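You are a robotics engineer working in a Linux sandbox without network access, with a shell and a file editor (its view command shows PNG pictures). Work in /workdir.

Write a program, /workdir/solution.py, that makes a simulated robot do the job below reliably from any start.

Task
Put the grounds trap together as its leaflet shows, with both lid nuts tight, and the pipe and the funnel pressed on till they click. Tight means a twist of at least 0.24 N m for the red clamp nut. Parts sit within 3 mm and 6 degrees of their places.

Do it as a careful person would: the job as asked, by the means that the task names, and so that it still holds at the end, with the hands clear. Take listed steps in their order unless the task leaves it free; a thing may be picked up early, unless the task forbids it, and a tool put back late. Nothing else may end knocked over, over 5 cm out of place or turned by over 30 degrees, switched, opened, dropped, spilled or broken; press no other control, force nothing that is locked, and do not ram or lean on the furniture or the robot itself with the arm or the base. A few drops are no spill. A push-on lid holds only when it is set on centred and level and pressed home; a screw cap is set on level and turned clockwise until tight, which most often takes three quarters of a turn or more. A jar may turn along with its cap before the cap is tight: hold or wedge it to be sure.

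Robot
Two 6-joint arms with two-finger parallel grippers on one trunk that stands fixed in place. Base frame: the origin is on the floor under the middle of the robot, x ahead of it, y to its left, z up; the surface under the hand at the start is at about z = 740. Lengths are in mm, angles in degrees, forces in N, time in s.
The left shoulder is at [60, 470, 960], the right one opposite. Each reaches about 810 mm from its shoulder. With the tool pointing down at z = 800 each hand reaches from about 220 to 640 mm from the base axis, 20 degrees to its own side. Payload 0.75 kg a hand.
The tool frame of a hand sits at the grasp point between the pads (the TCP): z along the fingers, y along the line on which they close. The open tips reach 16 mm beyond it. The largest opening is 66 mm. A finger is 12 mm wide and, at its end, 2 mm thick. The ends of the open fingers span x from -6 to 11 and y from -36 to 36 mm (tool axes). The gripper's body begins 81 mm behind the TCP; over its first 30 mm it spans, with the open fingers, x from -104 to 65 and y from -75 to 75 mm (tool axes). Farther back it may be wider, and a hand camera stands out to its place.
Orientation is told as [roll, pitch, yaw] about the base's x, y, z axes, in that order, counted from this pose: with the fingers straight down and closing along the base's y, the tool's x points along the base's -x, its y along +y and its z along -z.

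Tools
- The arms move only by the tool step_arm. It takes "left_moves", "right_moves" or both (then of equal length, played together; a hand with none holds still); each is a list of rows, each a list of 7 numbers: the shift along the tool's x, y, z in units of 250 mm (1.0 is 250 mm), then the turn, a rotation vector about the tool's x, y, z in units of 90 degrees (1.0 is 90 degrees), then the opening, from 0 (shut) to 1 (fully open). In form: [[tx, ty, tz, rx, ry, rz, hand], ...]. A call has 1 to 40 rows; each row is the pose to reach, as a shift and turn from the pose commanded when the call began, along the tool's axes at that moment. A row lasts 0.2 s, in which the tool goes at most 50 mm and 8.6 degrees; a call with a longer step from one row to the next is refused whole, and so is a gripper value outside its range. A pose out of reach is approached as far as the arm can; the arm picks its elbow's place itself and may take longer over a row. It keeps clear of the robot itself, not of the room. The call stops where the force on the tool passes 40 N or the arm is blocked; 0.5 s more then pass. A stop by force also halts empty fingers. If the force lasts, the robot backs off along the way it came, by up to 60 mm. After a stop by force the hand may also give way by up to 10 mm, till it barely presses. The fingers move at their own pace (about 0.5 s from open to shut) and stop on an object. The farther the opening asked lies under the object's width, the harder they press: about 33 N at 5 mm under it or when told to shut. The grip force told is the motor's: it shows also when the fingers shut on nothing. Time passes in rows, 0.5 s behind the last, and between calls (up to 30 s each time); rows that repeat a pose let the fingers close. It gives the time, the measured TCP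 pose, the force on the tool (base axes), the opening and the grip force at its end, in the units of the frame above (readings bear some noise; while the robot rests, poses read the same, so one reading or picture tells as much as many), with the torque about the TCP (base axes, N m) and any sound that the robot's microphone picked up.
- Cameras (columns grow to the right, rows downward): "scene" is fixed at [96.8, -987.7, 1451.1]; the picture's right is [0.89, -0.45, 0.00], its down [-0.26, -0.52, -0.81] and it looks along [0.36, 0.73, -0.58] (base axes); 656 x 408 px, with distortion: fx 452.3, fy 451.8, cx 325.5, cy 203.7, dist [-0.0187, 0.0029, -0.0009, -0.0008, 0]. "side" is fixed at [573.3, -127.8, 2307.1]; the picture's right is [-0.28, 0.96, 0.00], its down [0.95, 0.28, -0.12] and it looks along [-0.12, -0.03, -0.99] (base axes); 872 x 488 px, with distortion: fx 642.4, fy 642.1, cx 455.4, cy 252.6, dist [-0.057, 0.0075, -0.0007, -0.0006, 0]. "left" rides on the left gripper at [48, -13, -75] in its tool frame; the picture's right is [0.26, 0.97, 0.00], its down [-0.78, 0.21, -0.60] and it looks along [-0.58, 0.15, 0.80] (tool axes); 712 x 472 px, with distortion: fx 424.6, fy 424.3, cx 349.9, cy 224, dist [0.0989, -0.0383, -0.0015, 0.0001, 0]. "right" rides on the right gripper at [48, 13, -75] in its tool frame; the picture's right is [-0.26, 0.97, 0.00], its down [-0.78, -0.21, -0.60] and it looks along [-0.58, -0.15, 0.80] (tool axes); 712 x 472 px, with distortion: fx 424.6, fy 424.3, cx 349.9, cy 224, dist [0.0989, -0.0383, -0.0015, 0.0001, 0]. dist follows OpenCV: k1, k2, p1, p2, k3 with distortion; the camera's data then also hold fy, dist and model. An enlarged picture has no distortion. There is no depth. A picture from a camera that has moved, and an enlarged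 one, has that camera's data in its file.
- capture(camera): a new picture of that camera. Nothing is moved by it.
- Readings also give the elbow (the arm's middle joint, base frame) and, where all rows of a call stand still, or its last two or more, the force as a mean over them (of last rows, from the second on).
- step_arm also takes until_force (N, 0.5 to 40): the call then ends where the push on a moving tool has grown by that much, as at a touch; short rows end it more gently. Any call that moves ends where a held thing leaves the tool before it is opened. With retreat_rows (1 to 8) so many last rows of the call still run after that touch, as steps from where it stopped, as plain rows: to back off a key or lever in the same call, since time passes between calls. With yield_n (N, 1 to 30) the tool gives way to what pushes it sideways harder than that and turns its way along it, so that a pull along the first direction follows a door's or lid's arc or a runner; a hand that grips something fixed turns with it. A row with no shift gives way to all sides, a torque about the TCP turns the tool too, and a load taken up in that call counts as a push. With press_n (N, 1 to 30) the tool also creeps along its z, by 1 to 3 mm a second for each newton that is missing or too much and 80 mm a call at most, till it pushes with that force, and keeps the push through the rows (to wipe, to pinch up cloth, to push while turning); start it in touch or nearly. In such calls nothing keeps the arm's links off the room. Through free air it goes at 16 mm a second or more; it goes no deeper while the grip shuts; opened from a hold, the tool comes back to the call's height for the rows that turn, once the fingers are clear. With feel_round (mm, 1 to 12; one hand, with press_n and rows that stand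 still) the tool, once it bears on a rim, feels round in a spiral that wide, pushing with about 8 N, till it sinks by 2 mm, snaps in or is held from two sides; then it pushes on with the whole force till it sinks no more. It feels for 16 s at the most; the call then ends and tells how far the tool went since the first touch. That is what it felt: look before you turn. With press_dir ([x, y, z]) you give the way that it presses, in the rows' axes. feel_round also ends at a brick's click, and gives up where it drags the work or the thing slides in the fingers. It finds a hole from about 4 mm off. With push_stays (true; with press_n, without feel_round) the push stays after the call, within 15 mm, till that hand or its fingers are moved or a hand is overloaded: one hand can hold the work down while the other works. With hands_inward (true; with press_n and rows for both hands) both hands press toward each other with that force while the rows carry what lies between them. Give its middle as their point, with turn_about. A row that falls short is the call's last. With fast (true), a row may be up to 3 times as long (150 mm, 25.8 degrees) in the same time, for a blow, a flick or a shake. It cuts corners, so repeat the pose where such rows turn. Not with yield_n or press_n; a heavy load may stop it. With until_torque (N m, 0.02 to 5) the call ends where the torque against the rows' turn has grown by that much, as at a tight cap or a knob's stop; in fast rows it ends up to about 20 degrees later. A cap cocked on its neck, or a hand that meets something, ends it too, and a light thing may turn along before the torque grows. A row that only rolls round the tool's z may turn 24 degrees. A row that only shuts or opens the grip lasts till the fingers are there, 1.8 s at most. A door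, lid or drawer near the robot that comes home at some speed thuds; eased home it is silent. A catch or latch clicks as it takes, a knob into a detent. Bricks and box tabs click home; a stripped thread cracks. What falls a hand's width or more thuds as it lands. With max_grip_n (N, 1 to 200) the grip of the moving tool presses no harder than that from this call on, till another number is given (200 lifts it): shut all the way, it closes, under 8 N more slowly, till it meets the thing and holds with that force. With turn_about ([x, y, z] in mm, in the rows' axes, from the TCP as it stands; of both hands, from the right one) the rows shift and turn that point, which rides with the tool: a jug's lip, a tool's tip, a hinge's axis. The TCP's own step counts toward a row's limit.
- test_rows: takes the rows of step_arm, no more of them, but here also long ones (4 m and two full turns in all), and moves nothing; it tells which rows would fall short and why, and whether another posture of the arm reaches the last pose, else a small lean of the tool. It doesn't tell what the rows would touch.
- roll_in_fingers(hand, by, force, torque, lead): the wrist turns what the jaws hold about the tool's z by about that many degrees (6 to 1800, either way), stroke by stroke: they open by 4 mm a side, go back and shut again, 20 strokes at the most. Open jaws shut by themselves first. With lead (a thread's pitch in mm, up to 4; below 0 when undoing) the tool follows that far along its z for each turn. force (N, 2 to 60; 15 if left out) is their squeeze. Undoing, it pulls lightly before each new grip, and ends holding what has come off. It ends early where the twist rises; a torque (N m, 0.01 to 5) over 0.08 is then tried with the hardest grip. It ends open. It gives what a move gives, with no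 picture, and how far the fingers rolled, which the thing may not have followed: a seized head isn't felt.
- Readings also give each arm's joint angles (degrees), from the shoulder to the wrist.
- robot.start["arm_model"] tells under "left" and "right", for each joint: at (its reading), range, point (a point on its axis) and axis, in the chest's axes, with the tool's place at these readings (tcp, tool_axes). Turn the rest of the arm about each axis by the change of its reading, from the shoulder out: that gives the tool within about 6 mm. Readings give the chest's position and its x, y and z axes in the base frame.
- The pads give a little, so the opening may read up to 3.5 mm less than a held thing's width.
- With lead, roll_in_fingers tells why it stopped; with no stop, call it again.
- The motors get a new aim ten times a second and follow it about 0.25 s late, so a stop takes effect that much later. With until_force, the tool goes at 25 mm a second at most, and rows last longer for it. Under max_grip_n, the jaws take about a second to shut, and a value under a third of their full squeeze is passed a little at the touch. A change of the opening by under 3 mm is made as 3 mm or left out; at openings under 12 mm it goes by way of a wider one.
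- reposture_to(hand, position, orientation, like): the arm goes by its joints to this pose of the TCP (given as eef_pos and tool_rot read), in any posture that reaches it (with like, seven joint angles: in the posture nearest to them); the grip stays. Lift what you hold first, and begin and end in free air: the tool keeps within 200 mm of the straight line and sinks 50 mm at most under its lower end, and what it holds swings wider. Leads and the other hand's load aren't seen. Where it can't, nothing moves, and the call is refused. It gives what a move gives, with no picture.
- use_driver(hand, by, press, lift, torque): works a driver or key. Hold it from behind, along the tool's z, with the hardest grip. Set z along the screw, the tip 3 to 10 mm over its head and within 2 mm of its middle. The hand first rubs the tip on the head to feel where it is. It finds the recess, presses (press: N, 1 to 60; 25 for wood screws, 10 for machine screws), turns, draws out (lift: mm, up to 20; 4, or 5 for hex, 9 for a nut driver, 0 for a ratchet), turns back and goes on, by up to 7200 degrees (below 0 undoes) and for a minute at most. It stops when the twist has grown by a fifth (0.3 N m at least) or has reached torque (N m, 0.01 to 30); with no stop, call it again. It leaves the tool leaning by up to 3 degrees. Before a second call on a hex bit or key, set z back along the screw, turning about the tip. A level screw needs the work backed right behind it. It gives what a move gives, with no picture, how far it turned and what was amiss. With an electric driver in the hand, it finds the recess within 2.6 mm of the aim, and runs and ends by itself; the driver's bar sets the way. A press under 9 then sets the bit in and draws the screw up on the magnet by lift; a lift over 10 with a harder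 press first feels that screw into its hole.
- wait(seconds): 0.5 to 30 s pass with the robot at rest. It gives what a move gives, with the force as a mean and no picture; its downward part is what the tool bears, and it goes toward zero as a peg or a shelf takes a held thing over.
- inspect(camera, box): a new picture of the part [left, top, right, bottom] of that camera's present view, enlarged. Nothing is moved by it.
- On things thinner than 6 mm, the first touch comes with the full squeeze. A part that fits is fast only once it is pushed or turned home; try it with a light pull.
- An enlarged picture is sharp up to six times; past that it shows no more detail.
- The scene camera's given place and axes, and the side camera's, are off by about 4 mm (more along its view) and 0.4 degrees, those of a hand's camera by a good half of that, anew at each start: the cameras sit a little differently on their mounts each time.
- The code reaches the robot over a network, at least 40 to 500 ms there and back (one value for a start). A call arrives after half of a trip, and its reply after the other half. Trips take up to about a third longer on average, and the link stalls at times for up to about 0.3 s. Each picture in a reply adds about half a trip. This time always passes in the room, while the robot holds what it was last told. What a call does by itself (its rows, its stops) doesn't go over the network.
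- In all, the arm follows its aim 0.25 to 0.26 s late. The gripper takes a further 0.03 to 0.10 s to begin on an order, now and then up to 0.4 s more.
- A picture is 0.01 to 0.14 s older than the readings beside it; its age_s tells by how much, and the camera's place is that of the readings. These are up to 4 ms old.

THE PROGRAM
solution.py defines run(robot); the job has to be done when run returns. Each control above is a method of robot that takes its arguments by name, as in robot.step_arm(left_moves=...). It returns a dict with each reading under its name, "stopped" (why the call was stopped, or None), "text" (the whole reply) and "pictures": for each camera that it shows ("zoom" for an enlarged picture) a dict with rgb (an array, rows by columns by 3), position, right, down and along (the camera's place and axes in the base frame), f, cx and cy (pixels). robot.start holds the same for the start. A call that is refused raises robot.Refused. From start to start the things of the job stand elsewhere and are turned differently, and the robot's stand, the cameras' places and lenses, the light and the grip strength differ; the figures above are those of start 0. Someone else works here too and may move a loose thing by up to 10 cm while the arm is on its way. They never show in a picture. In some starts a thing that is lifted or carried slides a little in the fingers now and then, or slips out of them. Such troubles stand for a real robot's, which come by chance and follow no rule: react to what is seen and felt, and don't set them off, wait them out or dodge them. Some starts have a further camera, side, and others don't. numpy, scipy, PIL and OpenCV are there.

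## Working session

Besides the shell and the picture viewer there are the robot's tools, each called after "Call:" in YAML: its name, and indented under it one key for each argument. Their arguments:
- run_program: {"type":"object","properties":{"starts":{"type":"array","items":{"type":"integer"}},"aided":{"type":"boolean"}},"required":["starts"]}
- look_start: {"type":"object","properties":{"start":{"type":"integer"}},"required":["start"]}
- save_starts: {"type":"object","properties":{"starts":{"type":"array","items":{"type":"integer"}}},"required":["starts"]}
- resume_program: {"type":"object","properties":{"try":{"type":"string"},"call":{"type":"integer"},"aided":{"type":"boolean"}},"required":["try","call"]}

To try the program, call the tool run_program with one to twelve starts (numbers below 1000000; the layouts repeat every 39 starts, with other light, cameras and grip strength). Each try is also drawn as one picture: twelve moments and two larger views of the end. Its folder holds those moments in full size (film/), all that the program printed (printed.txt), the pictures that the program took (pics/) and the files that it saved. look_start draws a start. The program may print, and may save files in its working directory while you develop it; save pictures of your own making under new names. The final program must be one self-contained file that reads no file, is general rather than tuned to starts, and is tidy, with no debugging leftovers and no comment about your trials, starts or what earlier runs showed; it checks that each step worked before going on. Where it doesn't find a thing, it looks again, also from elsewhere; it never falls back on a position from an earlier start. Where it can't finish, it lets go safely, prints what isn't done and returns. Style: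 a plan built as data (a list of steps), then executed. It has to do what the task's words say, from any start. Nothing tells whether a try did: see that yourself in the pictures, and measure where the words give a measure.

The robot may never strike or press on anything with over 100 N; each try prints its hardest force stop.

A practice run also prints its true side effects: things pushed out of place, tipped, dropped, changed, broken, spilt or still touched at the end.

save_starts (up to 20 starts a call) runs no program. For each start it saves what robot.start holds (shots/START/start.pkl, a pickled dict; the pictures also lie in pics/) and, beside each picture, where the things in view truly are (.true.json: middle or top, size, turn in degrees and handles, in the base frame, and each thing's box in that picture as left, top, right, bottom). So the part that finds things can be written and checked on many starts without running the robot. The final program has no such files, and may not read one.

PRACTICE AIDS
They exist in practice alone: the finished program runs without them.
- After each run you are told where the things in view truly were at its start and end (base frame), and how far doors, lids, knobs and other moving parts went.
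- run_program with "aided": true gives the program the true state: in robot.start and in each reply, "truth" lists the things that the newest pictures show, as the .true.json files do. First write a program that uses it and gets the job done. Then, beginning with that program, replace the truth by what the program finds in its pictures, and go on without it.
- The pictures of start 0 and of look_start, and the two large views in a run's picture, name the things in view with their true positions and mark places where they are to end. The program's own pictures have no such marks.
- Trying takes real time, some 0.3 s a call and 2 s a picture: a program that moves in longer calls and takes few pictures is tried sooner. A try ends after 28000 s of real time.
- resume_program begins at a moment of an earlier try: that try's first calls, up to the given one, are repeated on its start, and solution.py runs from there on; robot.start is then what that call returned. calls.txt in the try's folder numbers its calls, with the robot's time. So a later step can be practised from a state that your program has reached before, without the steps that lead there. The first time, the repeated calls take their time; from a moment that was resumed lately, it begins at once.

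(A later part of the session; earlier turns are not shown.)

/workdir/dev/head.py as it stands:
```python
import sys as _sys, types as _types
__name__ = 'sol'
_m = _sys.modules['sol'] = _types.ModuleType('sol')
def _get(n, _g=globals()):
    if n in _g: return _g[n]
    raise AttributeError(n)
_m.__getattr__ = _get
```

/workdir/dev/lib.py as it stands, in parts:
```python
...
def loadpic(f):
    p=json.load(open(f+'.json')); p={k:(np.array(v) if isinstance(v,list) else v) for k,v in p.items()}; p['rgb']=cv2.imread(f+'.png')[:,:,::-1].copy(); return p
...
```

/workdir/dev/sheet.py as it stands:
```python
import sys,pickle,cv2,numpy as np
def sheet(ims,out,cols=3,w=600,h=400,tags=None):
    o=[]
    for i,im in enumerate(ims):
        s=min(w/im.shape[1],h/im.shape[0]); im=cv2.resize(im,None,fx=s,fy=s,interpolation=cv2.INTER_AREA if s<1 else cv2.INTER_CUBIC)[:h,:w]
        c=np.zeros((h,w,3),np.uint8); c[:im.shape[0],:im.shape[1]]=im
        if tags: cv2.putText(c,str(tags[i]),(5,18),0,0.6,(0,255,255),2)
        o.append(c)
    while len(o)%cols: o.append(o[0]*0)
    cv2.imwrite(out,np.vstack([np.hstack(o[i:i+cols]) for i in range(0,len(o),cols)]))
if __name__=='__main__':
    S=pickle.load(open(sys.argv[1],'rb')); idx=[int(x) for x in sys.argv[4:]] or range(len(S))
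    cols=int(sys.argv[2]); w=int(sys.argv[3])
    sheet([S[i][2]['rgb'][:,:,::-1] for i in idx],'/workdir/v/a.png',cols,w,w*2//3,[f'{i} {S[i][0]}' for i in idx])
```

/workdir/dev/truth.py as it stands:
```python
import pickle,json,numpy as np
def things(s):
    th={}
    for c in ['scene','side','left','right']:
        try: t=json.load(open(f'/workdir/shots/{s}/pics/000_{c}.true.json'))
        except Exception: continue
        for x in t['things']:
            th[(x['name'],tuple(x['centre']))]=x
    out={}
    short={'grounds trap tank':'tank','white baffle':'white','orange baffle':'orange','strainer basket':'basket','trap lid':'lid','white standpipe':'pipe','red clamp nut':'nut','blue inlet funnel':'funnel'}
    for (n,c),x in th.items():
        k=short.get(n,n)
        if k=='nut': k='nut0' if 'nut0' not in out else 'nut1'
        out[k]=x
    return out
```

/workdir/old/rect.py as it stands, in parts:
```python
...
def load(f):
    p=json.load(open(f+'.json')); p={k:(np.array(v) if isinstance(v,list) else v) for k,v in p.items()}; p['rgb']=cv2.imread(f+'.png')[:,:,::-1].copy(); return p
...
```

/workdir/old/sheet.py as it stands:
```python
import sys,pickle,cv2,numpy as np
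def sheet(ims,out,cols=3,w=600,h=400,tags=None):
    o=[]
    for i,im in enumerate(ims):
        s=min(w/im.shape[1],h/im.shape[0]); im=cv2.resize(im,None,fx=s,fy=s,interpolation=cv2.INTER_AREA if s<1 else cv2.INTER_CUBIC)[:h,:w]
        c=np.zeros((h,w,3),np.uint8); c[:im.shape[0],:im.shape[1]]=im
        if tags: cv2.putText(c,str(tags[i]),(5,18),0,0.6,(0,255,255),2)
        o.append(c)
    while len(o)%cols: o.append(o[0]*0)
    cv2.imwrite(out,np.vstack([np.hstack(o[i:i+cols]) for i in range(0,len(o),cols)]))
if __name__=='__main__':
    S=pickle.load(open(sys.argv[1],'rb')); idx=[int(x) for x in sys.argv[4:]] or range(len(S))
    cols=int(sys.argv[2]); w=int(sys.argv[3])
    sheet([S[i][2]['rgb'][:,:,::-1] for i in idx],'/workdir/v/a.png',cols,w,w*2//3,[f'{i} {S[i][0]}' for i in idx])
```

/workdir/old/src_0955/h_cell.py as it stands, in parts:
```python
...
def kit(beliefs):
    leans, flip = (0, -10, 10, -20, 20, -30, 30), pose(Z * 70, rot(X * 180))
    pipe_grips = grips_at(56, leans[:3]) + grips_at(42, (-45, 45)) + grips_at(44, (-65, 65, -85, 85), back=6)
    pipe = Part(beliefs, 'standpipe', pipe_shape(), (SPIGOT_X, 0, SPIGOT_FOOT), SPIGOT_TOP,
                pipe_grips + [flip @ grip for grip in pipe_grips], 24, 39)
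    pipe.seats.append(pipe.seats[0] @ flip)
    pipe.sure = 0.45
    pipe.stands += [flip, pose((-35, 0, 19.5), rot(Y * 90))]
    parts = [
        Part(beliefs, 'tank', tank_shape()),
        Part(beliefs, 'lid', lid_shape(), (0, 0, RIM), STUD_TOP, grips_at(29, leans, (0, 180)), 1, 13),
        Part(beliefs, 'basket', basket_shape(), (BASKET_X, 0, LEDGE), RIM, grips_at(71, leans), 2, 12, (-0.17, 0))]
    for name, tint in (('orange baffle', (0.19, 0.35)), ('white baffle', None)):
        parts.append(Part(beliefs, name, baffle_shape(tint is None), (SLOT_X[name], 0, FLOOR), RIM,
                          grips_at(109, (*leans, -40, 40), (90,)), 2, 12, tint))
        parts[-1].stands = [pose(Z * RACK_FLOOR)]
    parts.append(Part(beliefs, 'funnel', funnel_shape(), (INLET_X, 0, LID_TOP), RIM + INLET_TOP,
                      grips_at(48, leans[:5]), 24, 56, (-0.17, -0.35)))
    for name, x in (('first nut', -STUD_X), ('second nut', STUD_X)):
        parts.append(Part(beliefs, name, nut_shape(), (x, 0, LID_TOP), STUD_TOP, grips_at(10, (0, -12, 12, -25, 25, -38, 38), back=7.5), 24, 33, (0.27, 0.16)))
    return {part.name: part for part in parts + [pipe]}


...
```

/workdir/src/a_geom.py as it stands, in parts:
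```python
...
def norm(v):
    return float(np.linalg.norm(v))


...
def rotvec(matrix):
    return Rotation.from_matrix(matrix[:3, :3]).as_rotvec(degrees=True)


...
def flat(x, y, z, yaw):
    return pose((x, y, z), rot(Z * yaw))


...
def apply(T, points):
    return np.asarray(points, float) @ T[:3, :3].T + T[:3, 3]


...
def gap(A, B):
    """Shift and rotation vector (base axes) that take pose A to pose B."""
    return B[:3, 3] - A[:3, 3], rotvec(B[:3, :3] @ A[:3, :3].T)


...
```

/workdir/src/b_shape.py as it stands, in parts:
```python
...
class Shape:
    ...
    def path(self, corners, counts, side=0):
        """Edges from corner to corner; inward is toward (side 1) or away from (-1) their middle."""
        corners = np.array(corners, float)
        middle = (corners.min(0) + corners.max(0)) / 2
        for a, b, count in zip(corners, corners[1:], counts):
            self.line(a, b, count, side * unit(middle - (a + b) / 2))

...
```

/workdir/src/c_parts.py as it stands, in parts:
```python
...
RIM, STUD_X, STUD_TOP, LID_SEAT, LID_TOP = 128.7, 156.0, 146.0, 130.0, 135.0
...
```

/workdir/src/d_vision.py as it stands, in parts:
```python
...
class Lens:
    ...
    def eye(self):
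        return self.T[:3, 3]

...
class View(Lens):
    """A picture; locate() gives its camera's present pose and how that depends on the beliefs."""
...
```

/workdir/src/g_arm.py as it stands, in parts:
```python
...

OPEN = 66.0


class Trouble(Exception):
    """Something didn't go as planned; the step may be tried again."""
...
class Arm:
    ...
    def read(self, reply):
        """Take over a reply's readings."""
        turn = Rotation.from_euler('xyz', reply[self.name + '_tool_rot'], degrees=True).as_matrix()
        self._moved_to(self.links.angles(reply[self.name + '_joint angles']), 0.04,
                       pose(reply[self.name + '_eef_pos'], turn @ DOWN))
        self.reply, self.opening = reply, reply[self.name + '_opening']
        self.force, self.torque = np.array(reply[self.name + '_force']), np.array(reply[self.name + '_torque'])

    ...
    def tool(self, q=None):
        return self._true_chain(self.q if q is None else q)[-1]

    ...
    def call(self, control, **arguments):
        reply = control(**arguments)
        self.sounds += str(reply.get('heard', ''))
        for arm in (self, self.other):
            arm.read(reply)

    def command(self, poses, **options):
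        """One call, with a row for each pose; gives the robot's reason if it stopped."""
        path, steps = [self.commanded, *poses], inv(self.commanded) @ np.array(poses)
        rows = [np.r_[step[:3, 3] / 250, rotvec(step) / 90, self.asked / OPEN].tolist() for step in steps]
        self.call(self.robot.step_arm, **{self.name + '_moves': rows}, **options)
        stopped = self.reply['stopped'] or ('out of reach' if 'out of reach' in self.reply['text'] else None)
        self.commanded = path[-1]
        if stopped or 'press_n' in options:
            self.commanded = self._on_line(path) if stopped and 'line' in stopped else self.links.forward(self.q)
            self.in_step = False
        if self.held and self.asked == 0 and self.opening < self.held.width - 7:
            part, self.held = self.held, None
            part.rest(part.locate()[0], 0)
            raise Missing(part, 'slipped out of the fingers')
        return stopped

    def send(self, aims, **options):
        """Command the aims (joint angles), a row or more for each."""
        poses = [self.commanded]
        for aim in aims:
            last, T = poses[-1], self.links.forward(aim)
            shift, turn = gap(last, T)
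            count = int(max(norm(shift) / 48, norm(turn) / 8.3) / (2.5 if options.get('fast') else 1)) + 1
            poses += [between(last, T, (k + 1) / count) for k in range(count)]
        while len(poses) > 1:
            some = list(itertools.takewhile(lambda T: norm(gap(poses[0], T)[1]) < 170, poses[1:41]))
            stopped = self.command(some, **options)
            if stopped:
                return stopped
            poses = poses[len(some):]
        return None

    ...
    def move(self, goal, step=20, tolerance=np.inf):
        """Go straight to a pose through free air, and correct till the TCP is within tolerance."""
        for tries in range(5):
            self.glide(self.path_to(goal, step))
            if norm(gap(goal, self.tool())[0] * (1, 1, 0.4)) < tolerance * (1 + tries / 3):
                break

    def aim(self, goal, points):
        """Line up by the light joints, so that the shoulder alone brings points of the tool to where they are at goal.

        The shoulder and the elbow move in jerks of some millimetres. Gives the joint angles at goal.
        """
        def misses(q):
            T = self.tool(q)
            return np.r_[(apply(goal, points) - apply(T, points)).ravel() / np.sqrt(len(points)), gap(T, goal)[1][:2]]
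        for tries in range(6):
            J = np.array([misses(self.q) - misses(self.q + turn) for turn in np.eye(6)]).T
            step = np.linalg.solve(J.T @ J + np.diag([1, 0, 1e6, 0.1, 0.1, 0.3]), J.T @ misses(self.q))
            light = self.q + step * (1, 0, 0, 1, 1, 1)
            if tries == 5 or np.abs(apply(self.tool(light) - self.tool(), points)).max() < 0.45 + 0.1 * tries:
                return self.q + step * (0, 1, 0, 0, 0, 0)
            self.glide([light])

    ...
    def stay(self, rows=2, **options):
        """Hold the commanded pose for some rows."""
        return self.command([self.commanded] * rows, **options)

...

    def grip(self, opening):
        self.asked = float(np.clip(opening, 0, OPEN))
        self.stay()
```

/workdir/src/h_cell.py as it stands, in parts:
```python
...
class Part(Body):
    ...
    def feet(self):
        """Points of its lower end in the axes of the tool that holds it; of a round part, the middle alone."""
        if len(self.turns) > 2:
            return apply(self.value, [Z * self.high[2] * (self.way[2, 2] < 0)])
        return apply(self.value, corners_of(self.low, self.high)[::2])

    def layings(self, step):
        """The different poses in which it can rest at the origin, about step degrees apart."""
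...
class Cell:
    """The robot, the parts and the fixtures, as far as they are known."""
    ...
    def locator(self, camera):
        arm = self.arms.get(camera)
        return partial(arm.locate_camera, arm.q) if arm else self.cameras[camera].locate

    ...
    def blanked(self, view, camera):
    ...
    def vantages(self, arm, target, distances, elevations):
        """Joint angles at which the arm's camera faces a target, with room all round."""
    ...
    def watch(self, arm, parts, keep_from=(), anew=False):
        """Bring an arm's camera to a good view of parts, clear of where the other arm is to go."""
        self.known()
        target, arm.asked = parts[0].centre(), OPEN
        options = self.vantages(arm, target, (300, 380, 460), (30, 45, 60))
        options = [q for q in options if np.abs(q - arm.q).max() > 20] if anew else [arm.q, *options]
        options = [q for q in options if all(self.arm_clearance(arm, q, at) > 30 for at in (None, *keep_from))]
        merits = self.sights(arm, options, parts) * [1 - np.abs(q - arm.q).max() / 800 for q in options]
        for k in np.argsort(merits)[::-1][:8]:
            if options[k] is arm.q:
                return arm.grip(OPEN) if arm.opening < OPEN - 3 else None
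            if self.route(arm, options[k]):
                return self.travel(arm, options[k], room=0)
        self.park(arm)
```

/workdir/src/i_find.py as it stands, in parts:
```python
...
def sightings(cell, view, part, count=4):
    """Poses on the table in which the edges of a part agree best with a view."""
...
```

```bash
cd /workdir && cp -r src old/src_1350 && python3 - <<'E'
import re
def sub(path, old, new, count=1):
    s=open(path).read()
    assert s.count(old)>=1, (path, old)
    assert count!=1 or s.count(old)==1, (path, old, s.count(old))
    open(path,'w').write(s.replace(old,new))
g='src/g_arm.py'
sub(g,'''        reply = control(**arguments)
        self.sounds''','''        try:
            reply = control(**arguments)
        except self.robot.Refused as refusal:
            raise Trouble(f'the robot refused a call: {refusal}') from None
        self.sounds''')
sub(g,'''        rows = [np.r_[step[:3, 3] / 250, rotvec(step) / 90, self.asked / OPEN].tolist() for step in steps]
''','''        turns = np.unwrap([rotvec(step) for step in steps], period=360, axis=0)
        rows = np.c_[steps[:, :3, 3] / 250, turns / 90, np.full(len(steps), self.asked / OPEN)].tolist()
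''')
sub(g,'''< 170, poses[1:41]))
            stopped = self.command(some, **options)
''','''< 170, poses[1:39]))
            corner = bool(options.get('fast')) and len(some) + 1 < len(poses)
            stopped = self.command(some + some[-1:] * 2 * corner, **options)
''')
sub(g,'''            return np.r_[(apply(goal, points) - apply(T, points)).ravel() / np.sqrt(len(points)), gap(T, goal)[1][:2]]
''','''            shifts = (apply(goal, points) - apply(T, points)) * SIDEWAYS
            return np.r_[shifts.ravel() / np.sqrt(len(points)), 0.7 * gap(T, goal)[1][:2]]
''')
sub(g,'''            if tries == 5 or np.abs(apply(self.tool(light) - self.tool(), points)).max() < 0.45 + 0.1 * tries:''',
'''            if tries == 5 or np.abs(apply(self.tool(light) - self.tool(), points) * SIDEWAYS).max() < 0.45 + 0.1 * tries:''')
sub(g,'''gap(goal, self.tool())[0] * (1, 1, 0.4))''','''gap(goal, self.tool())[0] * SIDEWAYS)''')
sub(g,'''OPEN = 66.0
''','''OPEN, ROLL_RANGE = 66.0, 166.0
SIDEWAYS = np.array([1, 1, 0.35])  # a miss in height counts for less
''')
sub(g,'''    def grip(self, opening):
        self.asked = float(np.clip(opening, 0, OPEN))
        self.stay()''','''    def roll(self, angle, **options):
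        """Let the fingers reach their opening, then roll the wrist alone to an angle."""
        turns = np.linspace(0, angle - self.q[5], int(abs(angle - self.q[5]) / 23.5) + 2)
        return self.command([self.commanded @ flat(0, 0, 0, turn) for turn in turns], **options)

    def grip(self, opening):
        self.asked = float(np.clip(opening, 0, OPEN))
        self.stay(max_grip_n=200)''')
h='src/h_cell.py'
sub(h,'''        if len(self.turns) > 2:
            return apply(self.value, [Z * self.high[2] * (self.way[2, 2] < 0)])
''','''        if len(self.turns) > 2:
            return apply(self.value, [Z * self.high[2] * (self.way[2, 2] < 0)])
        if self.name == 'lid':
            return apply(self.value, [-X * STUD_X, X * STUD_X])
''')
sub(h,'back=9)','back=7.5)')
sub(h,'''        options = self.vantages(arm, target, (300, 380, 460), (30, 45, 60))''','''        options = self.vantages(arm, target, (300, 380, 460), (25, 35) if 'nut' in parts[0].name else (30, 45, 60))''')
E
grep -n "tank" dev/truth.py | head; python3 - <<'E'
import sys; sys.path.insert(0,'/workdir/dev')
from truth import things
import numpy as np
for s in range(39):
    t=things(s); print(s, t['tank']['centre'][:2], t['tank']['yaw'], 'white',t['white']['centre'][:2],'lid',t['lid']['centre'][:2], t['lid']['yaw'])
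E
grep -h -B3 -A8 "slip" runs/0{2,3}*/dbg.txt | cut -c1-220 | head -60
```

```text
10:    short={'grounds trap tank':'tank','white baffle':'white','orange baffle':'orange','strainer basket':'basket','trap lid':'lid','white standpipe':'pipe','red clamp nut':'nut','blue inlet funnel':'funnel'}
0 [491.0, -190.0] -86.0 white [520.0, 97.0] lid [443.0, -515.0] -163.0
1 [479.0, -122.0] -89.0 white [470.0, 147.0] lid [372.0, -488.0] -165.0
2 [438.0, 85.0] 95.0 white [470.0, 297.0] lid [398.0, -271.0] 9.0
3 [548.0, 100.0] -8.0 white [520.0, 247.0] lid [445.0, -341.0] 9.0
4 [420.0, 141.0] -95.0 white [420.0, 347.0] lid [350.0, -283.0] -109.0
5 [517.0, -166.0] -81.0 white [520.0, 47.0] lid [457.0, -476.0] -177.0
6 [472.0, -83.0] -90.0 white [520.0, 147.0] lid [450.0, -455.0] 93.0
7 [479.0, -88.0] -103.0 white [520.0, 147.0] lid [438.0, -473.0] 32.0
8 [607.0, 292.0] 174.0 white [520.0, 447.0] lid [437.0, -149.0] 87.0
9 [456.0, 85.0] 82.0 white [470.0, 297.0] lid [381.0, -326.0] 86.0
10 [491.0, 184.0] -91.0 white [470.0, 397.0] lid [392.0, -181.0] -6.0
11 [520.0, 240.0] -81.0 white [520.0, 447.0] lid [459.0, -148.0] 0.0
12 [444.0, 78.0] -91.0 white [470.0, 297.0] lid [386.0, -226.0] 173.0
13 [474.0, -121.0] -85.0 white [470.0, 97.0] lid [383.0, -489.0] 27.0
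14 [579.0, 255.0] 169.0 white [470.0, 397.0] lid [396.0, -166.0] 8.0
15 [433.0, 92.0] 91.0 white [470.0, 297.0] lid [382.0, -353.0] -18.0
16 [478.0, 276.0] 36.0 white [335.0, 330.0] lid [703.0, -184.0] 113.0
17 [443.0, -53.0] -88.0 white [470.0, 147.0] lid [422.0, -478.0] 74.0
18 [459.0, -102.0] -92.0 white [520.0, 97.0] lid [429.0, -488.0] -54.0
19 [519.0, -68.0] -100.0 white [520.0, 147.0] lid [435.0, -460.0] -112.0
20 [513.0, 125.0] -88.0 white [520.0, 347.0] lid [488.0, -258.0] -74.0
21 [479.0, 196.0] -89.0 white [470.0, 397.0] lid [361.0, -233.0] -105.0
22 [465.0, -112.0] -81.0 white [470.0, 147.0] lid [386.0, -441.0] 10.0
23 [478.0, 183.0] -93.0 white [470.0, 397.0] lid [328.0, -218.0] 109.0
24 [539.0, -112.0] -92.0 white [520.0, 147.0] lid [444.0, -442.0] -12.0
25 [469.0, 168.0] -90.0 white [470.0, 397.0] lid [451.0, -208.0] 87.0
26 [501.0, -148.0] -83.0 white [520.0, 147.0] lid [427.0, -464.0] 168.0
27 [466.0, -63.0] -91.0 white [470.0, 197.0] lid [410.0, -388.0] -5.0
28 [429.0, 82.0] -102.0 white [470.0, 297.0] lid [391.0, -270.0] -156.0
29 [571.0, 124.0] -2.0 white [470.0, 297.0] lid [395.0, -283.0] 0.0
30 [507.0, -109.0] -92.0 white [520.0, 147.0] lid [451.0, -423.0] 11.0
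31 [520.0, 52.0] 0.0 white [470.0, 197.0] lid [387.0, -279.0] 14.0
32 [448.0, 166.0] -95.0 white [470.0, 397.0] lid [381.0, -241.0] 146.0
33 [431.0, -79.0] -97.0 white [470.0, 147.0] lid [396.0, -389.0] 8.0
34 [404.0, 119.0] -89.0 white [420.0, 347.0] lid [341.0, -229.0] 23.0
35 [575.0, 114.0] -174.0 white [470.0, 297.0] lid [403.0, -271.0] 7.0
36 [503.0, -53.0] -87.0 white [520.0, 197.0] lid [434.0, -374.0] -4.0
37 [449.0, -26.0] -97.0 white [470.0, 197.0] lid [407.0, -445.0] 1.0
38 [516.0, 13.0] 2.0 white [470.0, 197.0] lid [460.0, -356.0] -80.0
```

```bash
cd /workdir && ls runs/032_start72/pics | head -20; cat dev/lib.py; python3 - <<'E'
import cv2,glob,numpy as np
f=sorted(glob.glob('/workdir/runs/032_start72/pics/*.png'))
f=[x for x in f if '000_' not in x][:6]
print(f)
ims=[cv2.resize(cv2.imread(x),(534,354)) for x in f]
cv2.imwrite('/workdir/v/a.png',np.vstack([np.hstack(ims[:3]),np.hstack(ims[3:6])]))
E
```

```text
000_left.json
000_left.png
000_right.json
000_right.png
000_scene.json
000_scene.png
000_side.json
000_side.png
008_left.json
008_left.png
011_left.json
011_left.png
015_right.json
015_right.png
019_left.json
019_left.png
023_right.json
023_right.png
029_left.json
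029_left.png
import glob,pickle,json,sys,time
_name=__name__
for _f in ['/workdir/dev/head.py']+sorted(glob.glob('/workdir/src/*.py')):
    exec(compile(open(_f).read(),_f,'exec'),globals())
_src=open('/workdir/dev/hook.py').read(); exec(_src[_src.index('class Spy'):_src.index('_learn, _fric')],globals())
dbg=lambda *a:print(*a)
checkpoint=lambda *a:None
tru=txt=lambda *a:''
sys.path.insert(0,'/workdir/dev')
from sheet import sheet
from truth import things
np.set_printoptions(precision=2,suppress=True,linewidth=190)
def loadpic(f):
    p=json.load(open(f+'.json')); p={k:(np.array(v) if isinstance(v,list) else v) for k,v in p.items()}; p['rgb']=cv2.imread(f+'.png')[:,:,::-1].copy(); return p
def overlay(view,bodies,s=1,crop=None,mask=True,screens=()):
    im=view.rgb[:,:,::-1].copy()
    if mask:
        cs,_=cv2.findContours(1-view.free,cv2.RETR_LIST,cv2.CHAIN_APPROX_NONE); cv2.drawContours(im,cs,-1,(255,0,255),1)
    x0,y0=0,0
    if crop: x0,y0,x1,y1=crop; im=im[y0:y1,x0:x1]
    im=cv2.resize(im,None,fx=s,fy=s,interpolation=cv2.INTER_CUBIC)
    for b in bodies:
        t=Trace(view,b,[*bodies,*screens])
        if len(t.points)<1: continue
        t.search(1.2); m=t.odds(0.25)[1].max(1)
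        for p,n,q in zip(t.pixels,t.normals,m):
            c=((p-(x0,y0)+.5)*s-.5); d=np.array([-n[1],n[0]])*2
            cv2.line(im,tuple(np.rint((c-d)*16).astype(int)),tuple(np.rint((c+d)*16).astype(int)),(0,200,0) if q>0.3 else (0,0,255),1,cv2.LINE_AA,4)
    return im

def loadlook(run,n):
    cell,views,bodies,screens=pickle.load(open(glob.glob(f'/workdir/runs/{run}*/look/{n:03d}.pkl')[0],'rb'))
    out=[]
    for v in views:
        w=View(dict(rgb=v.rgb,f=v.f[0],fy=v.f[1],cx=v.middle[0],cy=v.middle[1],dist=v.dist),v.locate); w.free=v.free; out.append(w)
    return cell,out,bodies,screens
['/workdir/runs/032_start72/pics/008_left.png', '/workdir/runs/032_start72/pics/011_left.png', '/workdir/runs/032_start72/pics/015_right.png', '/workdir/runs/032_start72/pics/019_left.png', '/workdir/runs/032_start72/pics/023_right.png', '/workdir/runs/032_start72/pics/029_left.png']
```

View /workdir/v/a.png

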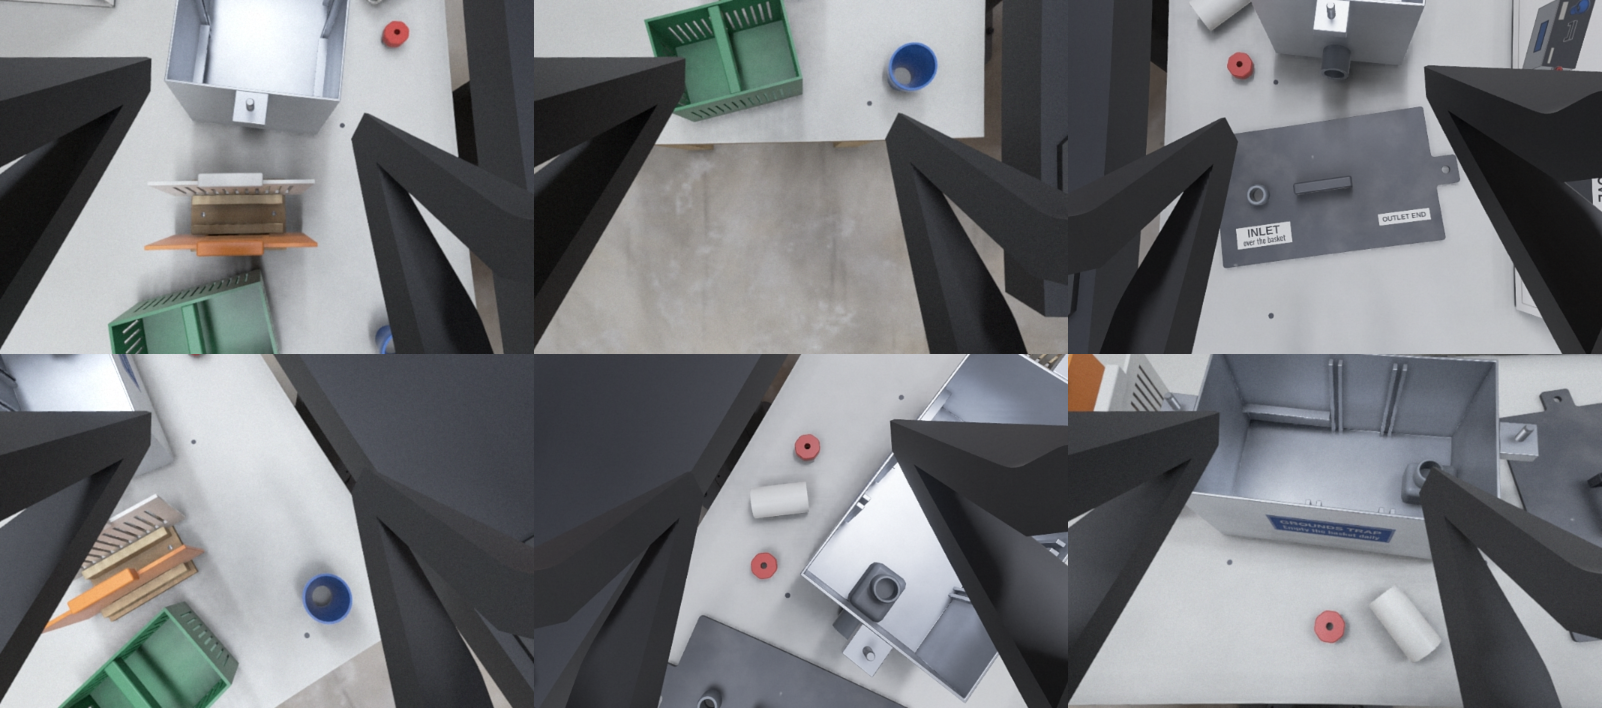

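```bash
cd /workdir && cat > /tmp/t1.py <<'E'
exec(open('/workdir/dev/lib.py').read())
class R: pass
dbg=lambda *a:None
for s in range(0,39):
    r=R(); r.start=pickle.load(open(f'/workdir/shots/{s}/start.pkl','rb')); cell=Cell(r); th=things(s); t0=time.process_time()
    v=cell.blanked(View(r.start['pictures']['scene'],cell.locator('scene')),'scene')
    p=sightings(cell,v,cell.tank,3)
    print(s,[int(norm(T[:2,3]-th['tank']['centre'][:2])) for T in p],'%.1fs'%(time.process_time()-t0),end=' | ')
E
OMP_NUM_THREADS=1 python3 /tmp/t1.py; python3 - <<'E'
import cv2,glob,numpy as np
f=sorted(glob.glob('/workdir/runs/032_start72/pics/*.png'))
print([x.split('/')[-1] for x in f[4:30]])
E
sed -n 60,85p runs/032_start72/calls.txt | cut -c1-150
```

```text
Still running in the background as job /tmp/bash_jobs.1000/34cf404e321f (pid 8542).
```

```bash
cat /tmp/bash_jobs.1000/34cf404e321f/stdout; top -bn1 | head -12
```

```text
top - 14:03:18 up 11:56,  0 users,  load average: 1.07, 0.92, 0.51
Tasks: 84 total, 2 running, 82 sleep, 0 d-sleep, 0 stopped, 0 zombie
%Cpu(s): 50.0 us,  2.4 sy,  0.0 ni, 45.2 id,  2.4 wa,  0.0 hi,  0.0 si,  0.0 st 
MiB Mem :   3984.7 total,   3456.4 free,    465.2 used,    286.1 buff/cache     
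MiB Swap:      0.0 total,      0.0 free,      0.0 used.   3519.5 avail Mem 

  PID USER      PR  NI    VIRT    RES    SHR S  %CPU  %MEM     TIME+ COMMAND
 8545 agent     20   0  551784 178200  51160 R  98.7   4.4   9:38.64 python3.13
    1 root      10 -10   66812  14356   9976 S   0.0   0.4   1:52.86 process_a+
    2 root      20   0       0      0      0 S   0.0   0.0   0:00.01 kthreadd
    3 root      20   0       0      0      0 S   0.0   0.0   0:00.00 pool_work+
    4 root       0 -20       0      0      0 I   0.0   0.0   0:00.00 kworker/R+
```

```bash
sleep 100; cat /tmp/bash_jobs.1000/34cf404e321f/stdout
```

```text
(no output)
```

```bash
kill -- -$(cat /tmp/bash_jobs.1000/34cf404e321f/pid); cd /workdir; sed -i 's/range(0,39)/range(0,39,13)/; s/end=. | .)/flush=True)/' /tmp/t1.py; OMP_NUM_THREADS=1 timeout 150 python3 -m cProfile -s cumtime /tmp/t1.py | head -30 | cut -c1-150
```

```text
0 [20, 32, 39] 23.8s
13 [22, 38, 483] 23.9s
26 [496, 418, 533] 32.5s
         14763972 function calls (14749127 primitive calls) in 84.132 seconds

   Ordered by: cumulative time

   ncalls  tottime  percall  cumtime  percall filename:lineno(function)
    411/1    0.008    0.000   84.135   84.135 {built-in method builtins.exec}
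        1    0.009    0.009   84.135   84.135 t1.py:1(<module>)
        3    0.825    0.275   81.257   27.086 i_find.py:50(sightings)
    12930    3.826    0.000   63.970    0.005 d_vision.py:150(__init__)
    12930   15.501    0.001   41.651    0.003 b_shape.py:93(hides)
   817116   26.651    0.000   26.651    0.000 {method 'reduce' of 'numpy.ufunc' objects}
    13230   13.464    0.001   15.300    0.001 d_vision.py:110(sweep)
   257814    0.234    0.000   11.639    0.000 {method 'max' of 'numpy.ndarray' objects}
   257712    0.222    0.000   11.571    0.000 {method 'min' of 'numpy.ndarray' objects}
    12930    1.913    0.000   11.563    0.001 b_shape.py:57(edges)
   257886    0.135    0.000   11.405    0.000 _methods.py:41(_amax)
   257784    0.132    0.000   11.349    0.000 _methods.py:45(_amin)
    77964    1.556    0.000    9.105    0.000 b_shape.py:19(_line)
   168993    3.247    0.000    4.378    0.000 _index_tricks_impl.py:344(__getitem__)
   210684    1.470    0.000    3.237    0.000 _linalg.py:2623(norm)
   156108    0.153    0.000    3.014    0.000 {method 'sum' of 'numpy.ndarray' objects}
   156108    0.084    0.000    2.861    0.000 _methods.py:49(_sum)
       57    0.006    0.000    2.263    0.040 __init__.py:1(<module>)
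    91398    0.591    0.000    1.894    0.000 a_geom.py:23(unit)
    38610    1.716    0.000    1.782    0.000 i_find.py:20(project)
        3    0.000    0.000    1.745    0.582 h_cell.py:121(__init__)
        6    0.001    0.000    1.594    0.266 g_arm.py:95(__init__)
```

```bash
cd /workdir && ls runs/032_start72/pics | grep png | sed -n 14,30p | tr '\n' ' '; python3 - <<'E'
import pickle
log,_=pickle.load(open('/workdir/runs/032_start72/log.pkl','rb'))
print([(n,name,kw.get('camera')) for n,name,kw,r in log if 38<n<60 and name in('capture','inspect')])
E
```

```text
047_right.png 051_right.png 055_left.png 056_zoom.png 058_zoom.png 059_zoom.png 060_zoom.png 064_zoom.png 068_left.png 069_zoom.png 072_zoom.png 075_right.png 076_zoom.png 079_right.png 091_right.png 093_left.png 094_right.png [(41, 'capture', 'left'), (42, 'inspect', 'left'), (43, 'inspect', 'left'), (44, 'inspect', 'left'), (45, 'inspect', 'left'), (48, 'inspect', 'left'), (51, 'capture', 'left'), (52, 'inspect', 'left'), (54, 'inspect', 'left'), (57, 'capture', 'right'), (58, 'inspect', 'right')]
```

```bash
cd /workdir && python3 - <<'E'
import cv2,glob,numpy as np
f=['055_left','064_zoom','068_left','072_zoom','075_right','076_zoom']
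ims=[cv2.resize(cv2.imread(f'/workdir/runs/032_start72/pics/{x}.png'),(534,354)) for x in f]
cv2.imwrite('/workdir/v/a.png',np.vstack([np.hstack(ims[:3]),np.hstack(ims[3:6])]))
E
```

```text
(no output)
```

View /workdir/v/a.png

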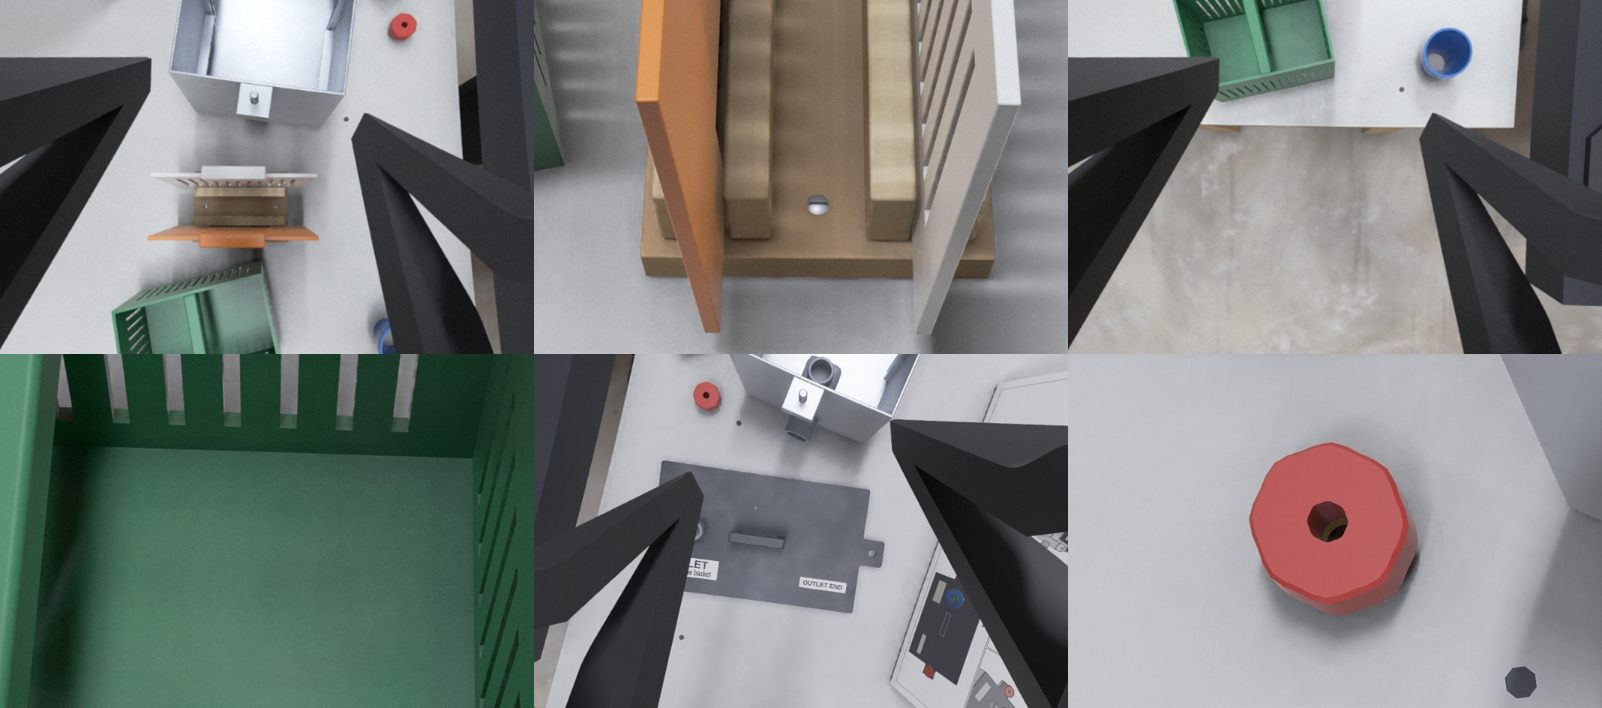

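```bash
cd /workdir && cat > /tmp/t2.py <<'E'
exec(open('/workdir/dev/lib.py').read())
out=[]
for s in range(40):
    st=pickle.load(open(f'/workdir/shots/{s}/start.pkl','rb'))
    for c in ('left','right','scene','side'):
        v=View(st['pictures'][c],lambda:(np.eye(4),None)); t=v.tones.reshape(-1,3); b=t[t[:,0]>np.percentile(t[:,0],85)]
        out.append(np.median(b,0))
out=np.array(out); print(np.percentile(out,[0,2,10,50,90,98,100],axis=0).round(3).tolist())
for f,pts in (('064_zoom',[(260,200),(300,300),(370,200),(100,300)]),('072_zoom',[(300,300),(100,60)])):
    p=loadpic('/workdir/runs/032_start72/pics/'+f); v=View(p,lambda:(np.eye(4),None)); print([v.tones[y,x].round(2).tolist() for x,y in pts])
p=loadpic('/workdir/runs/032_start72/pics/029_left'); v=View(p,lambda:(np.eye(4),None)); print([v.tones[y,x].round(2).tolist() for x,y in [(450,360),(430,370),(470,350),(560,380),(250,380),(650,100)]])
E
timeout 200 python3 /tmp/t2.py
```

```text
[[5.142, -0.033, -0.049], [5.245, -0.026, -0.042], [5.351, -0.019, -0.027], [5.458, -0.003, -0.003], [5.556, 0.011, 0.024], [5.62, 0.031, 0.048], [5.633, 0.048, 0.063]]
[[4.809999942779541, 0.05999999865889549, 0.11999999731779099], [4.599999904632568, 0.07000000029802322, 0.17000000178813934], [4.860000133514404, 0.07000000029802322, 0.14000000059604645], [5.289999961853027, -0.0, -0.009999999776482582]]
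[[4.840000152587891, -0.15000000596046448, -0.009999999776482582], [3.7300000190734863, -0.3199999928474426, 0.05000000074505806]]
[[5.480000019073486, -0.009999999776482582, -0.009999999776482582], [5.269999980926514, -0.0, -0.0], [5.380000114440918, -0.009999999776482582, -0.009999999776482582], [4.329999923706055, -0.0, -0.019999999552965164], [5.440000057220459, -0.009999999776482582, -0.009999999776482582], [4.769999980926514, -0.019999999552965164, -0.05999999865889549]]
```

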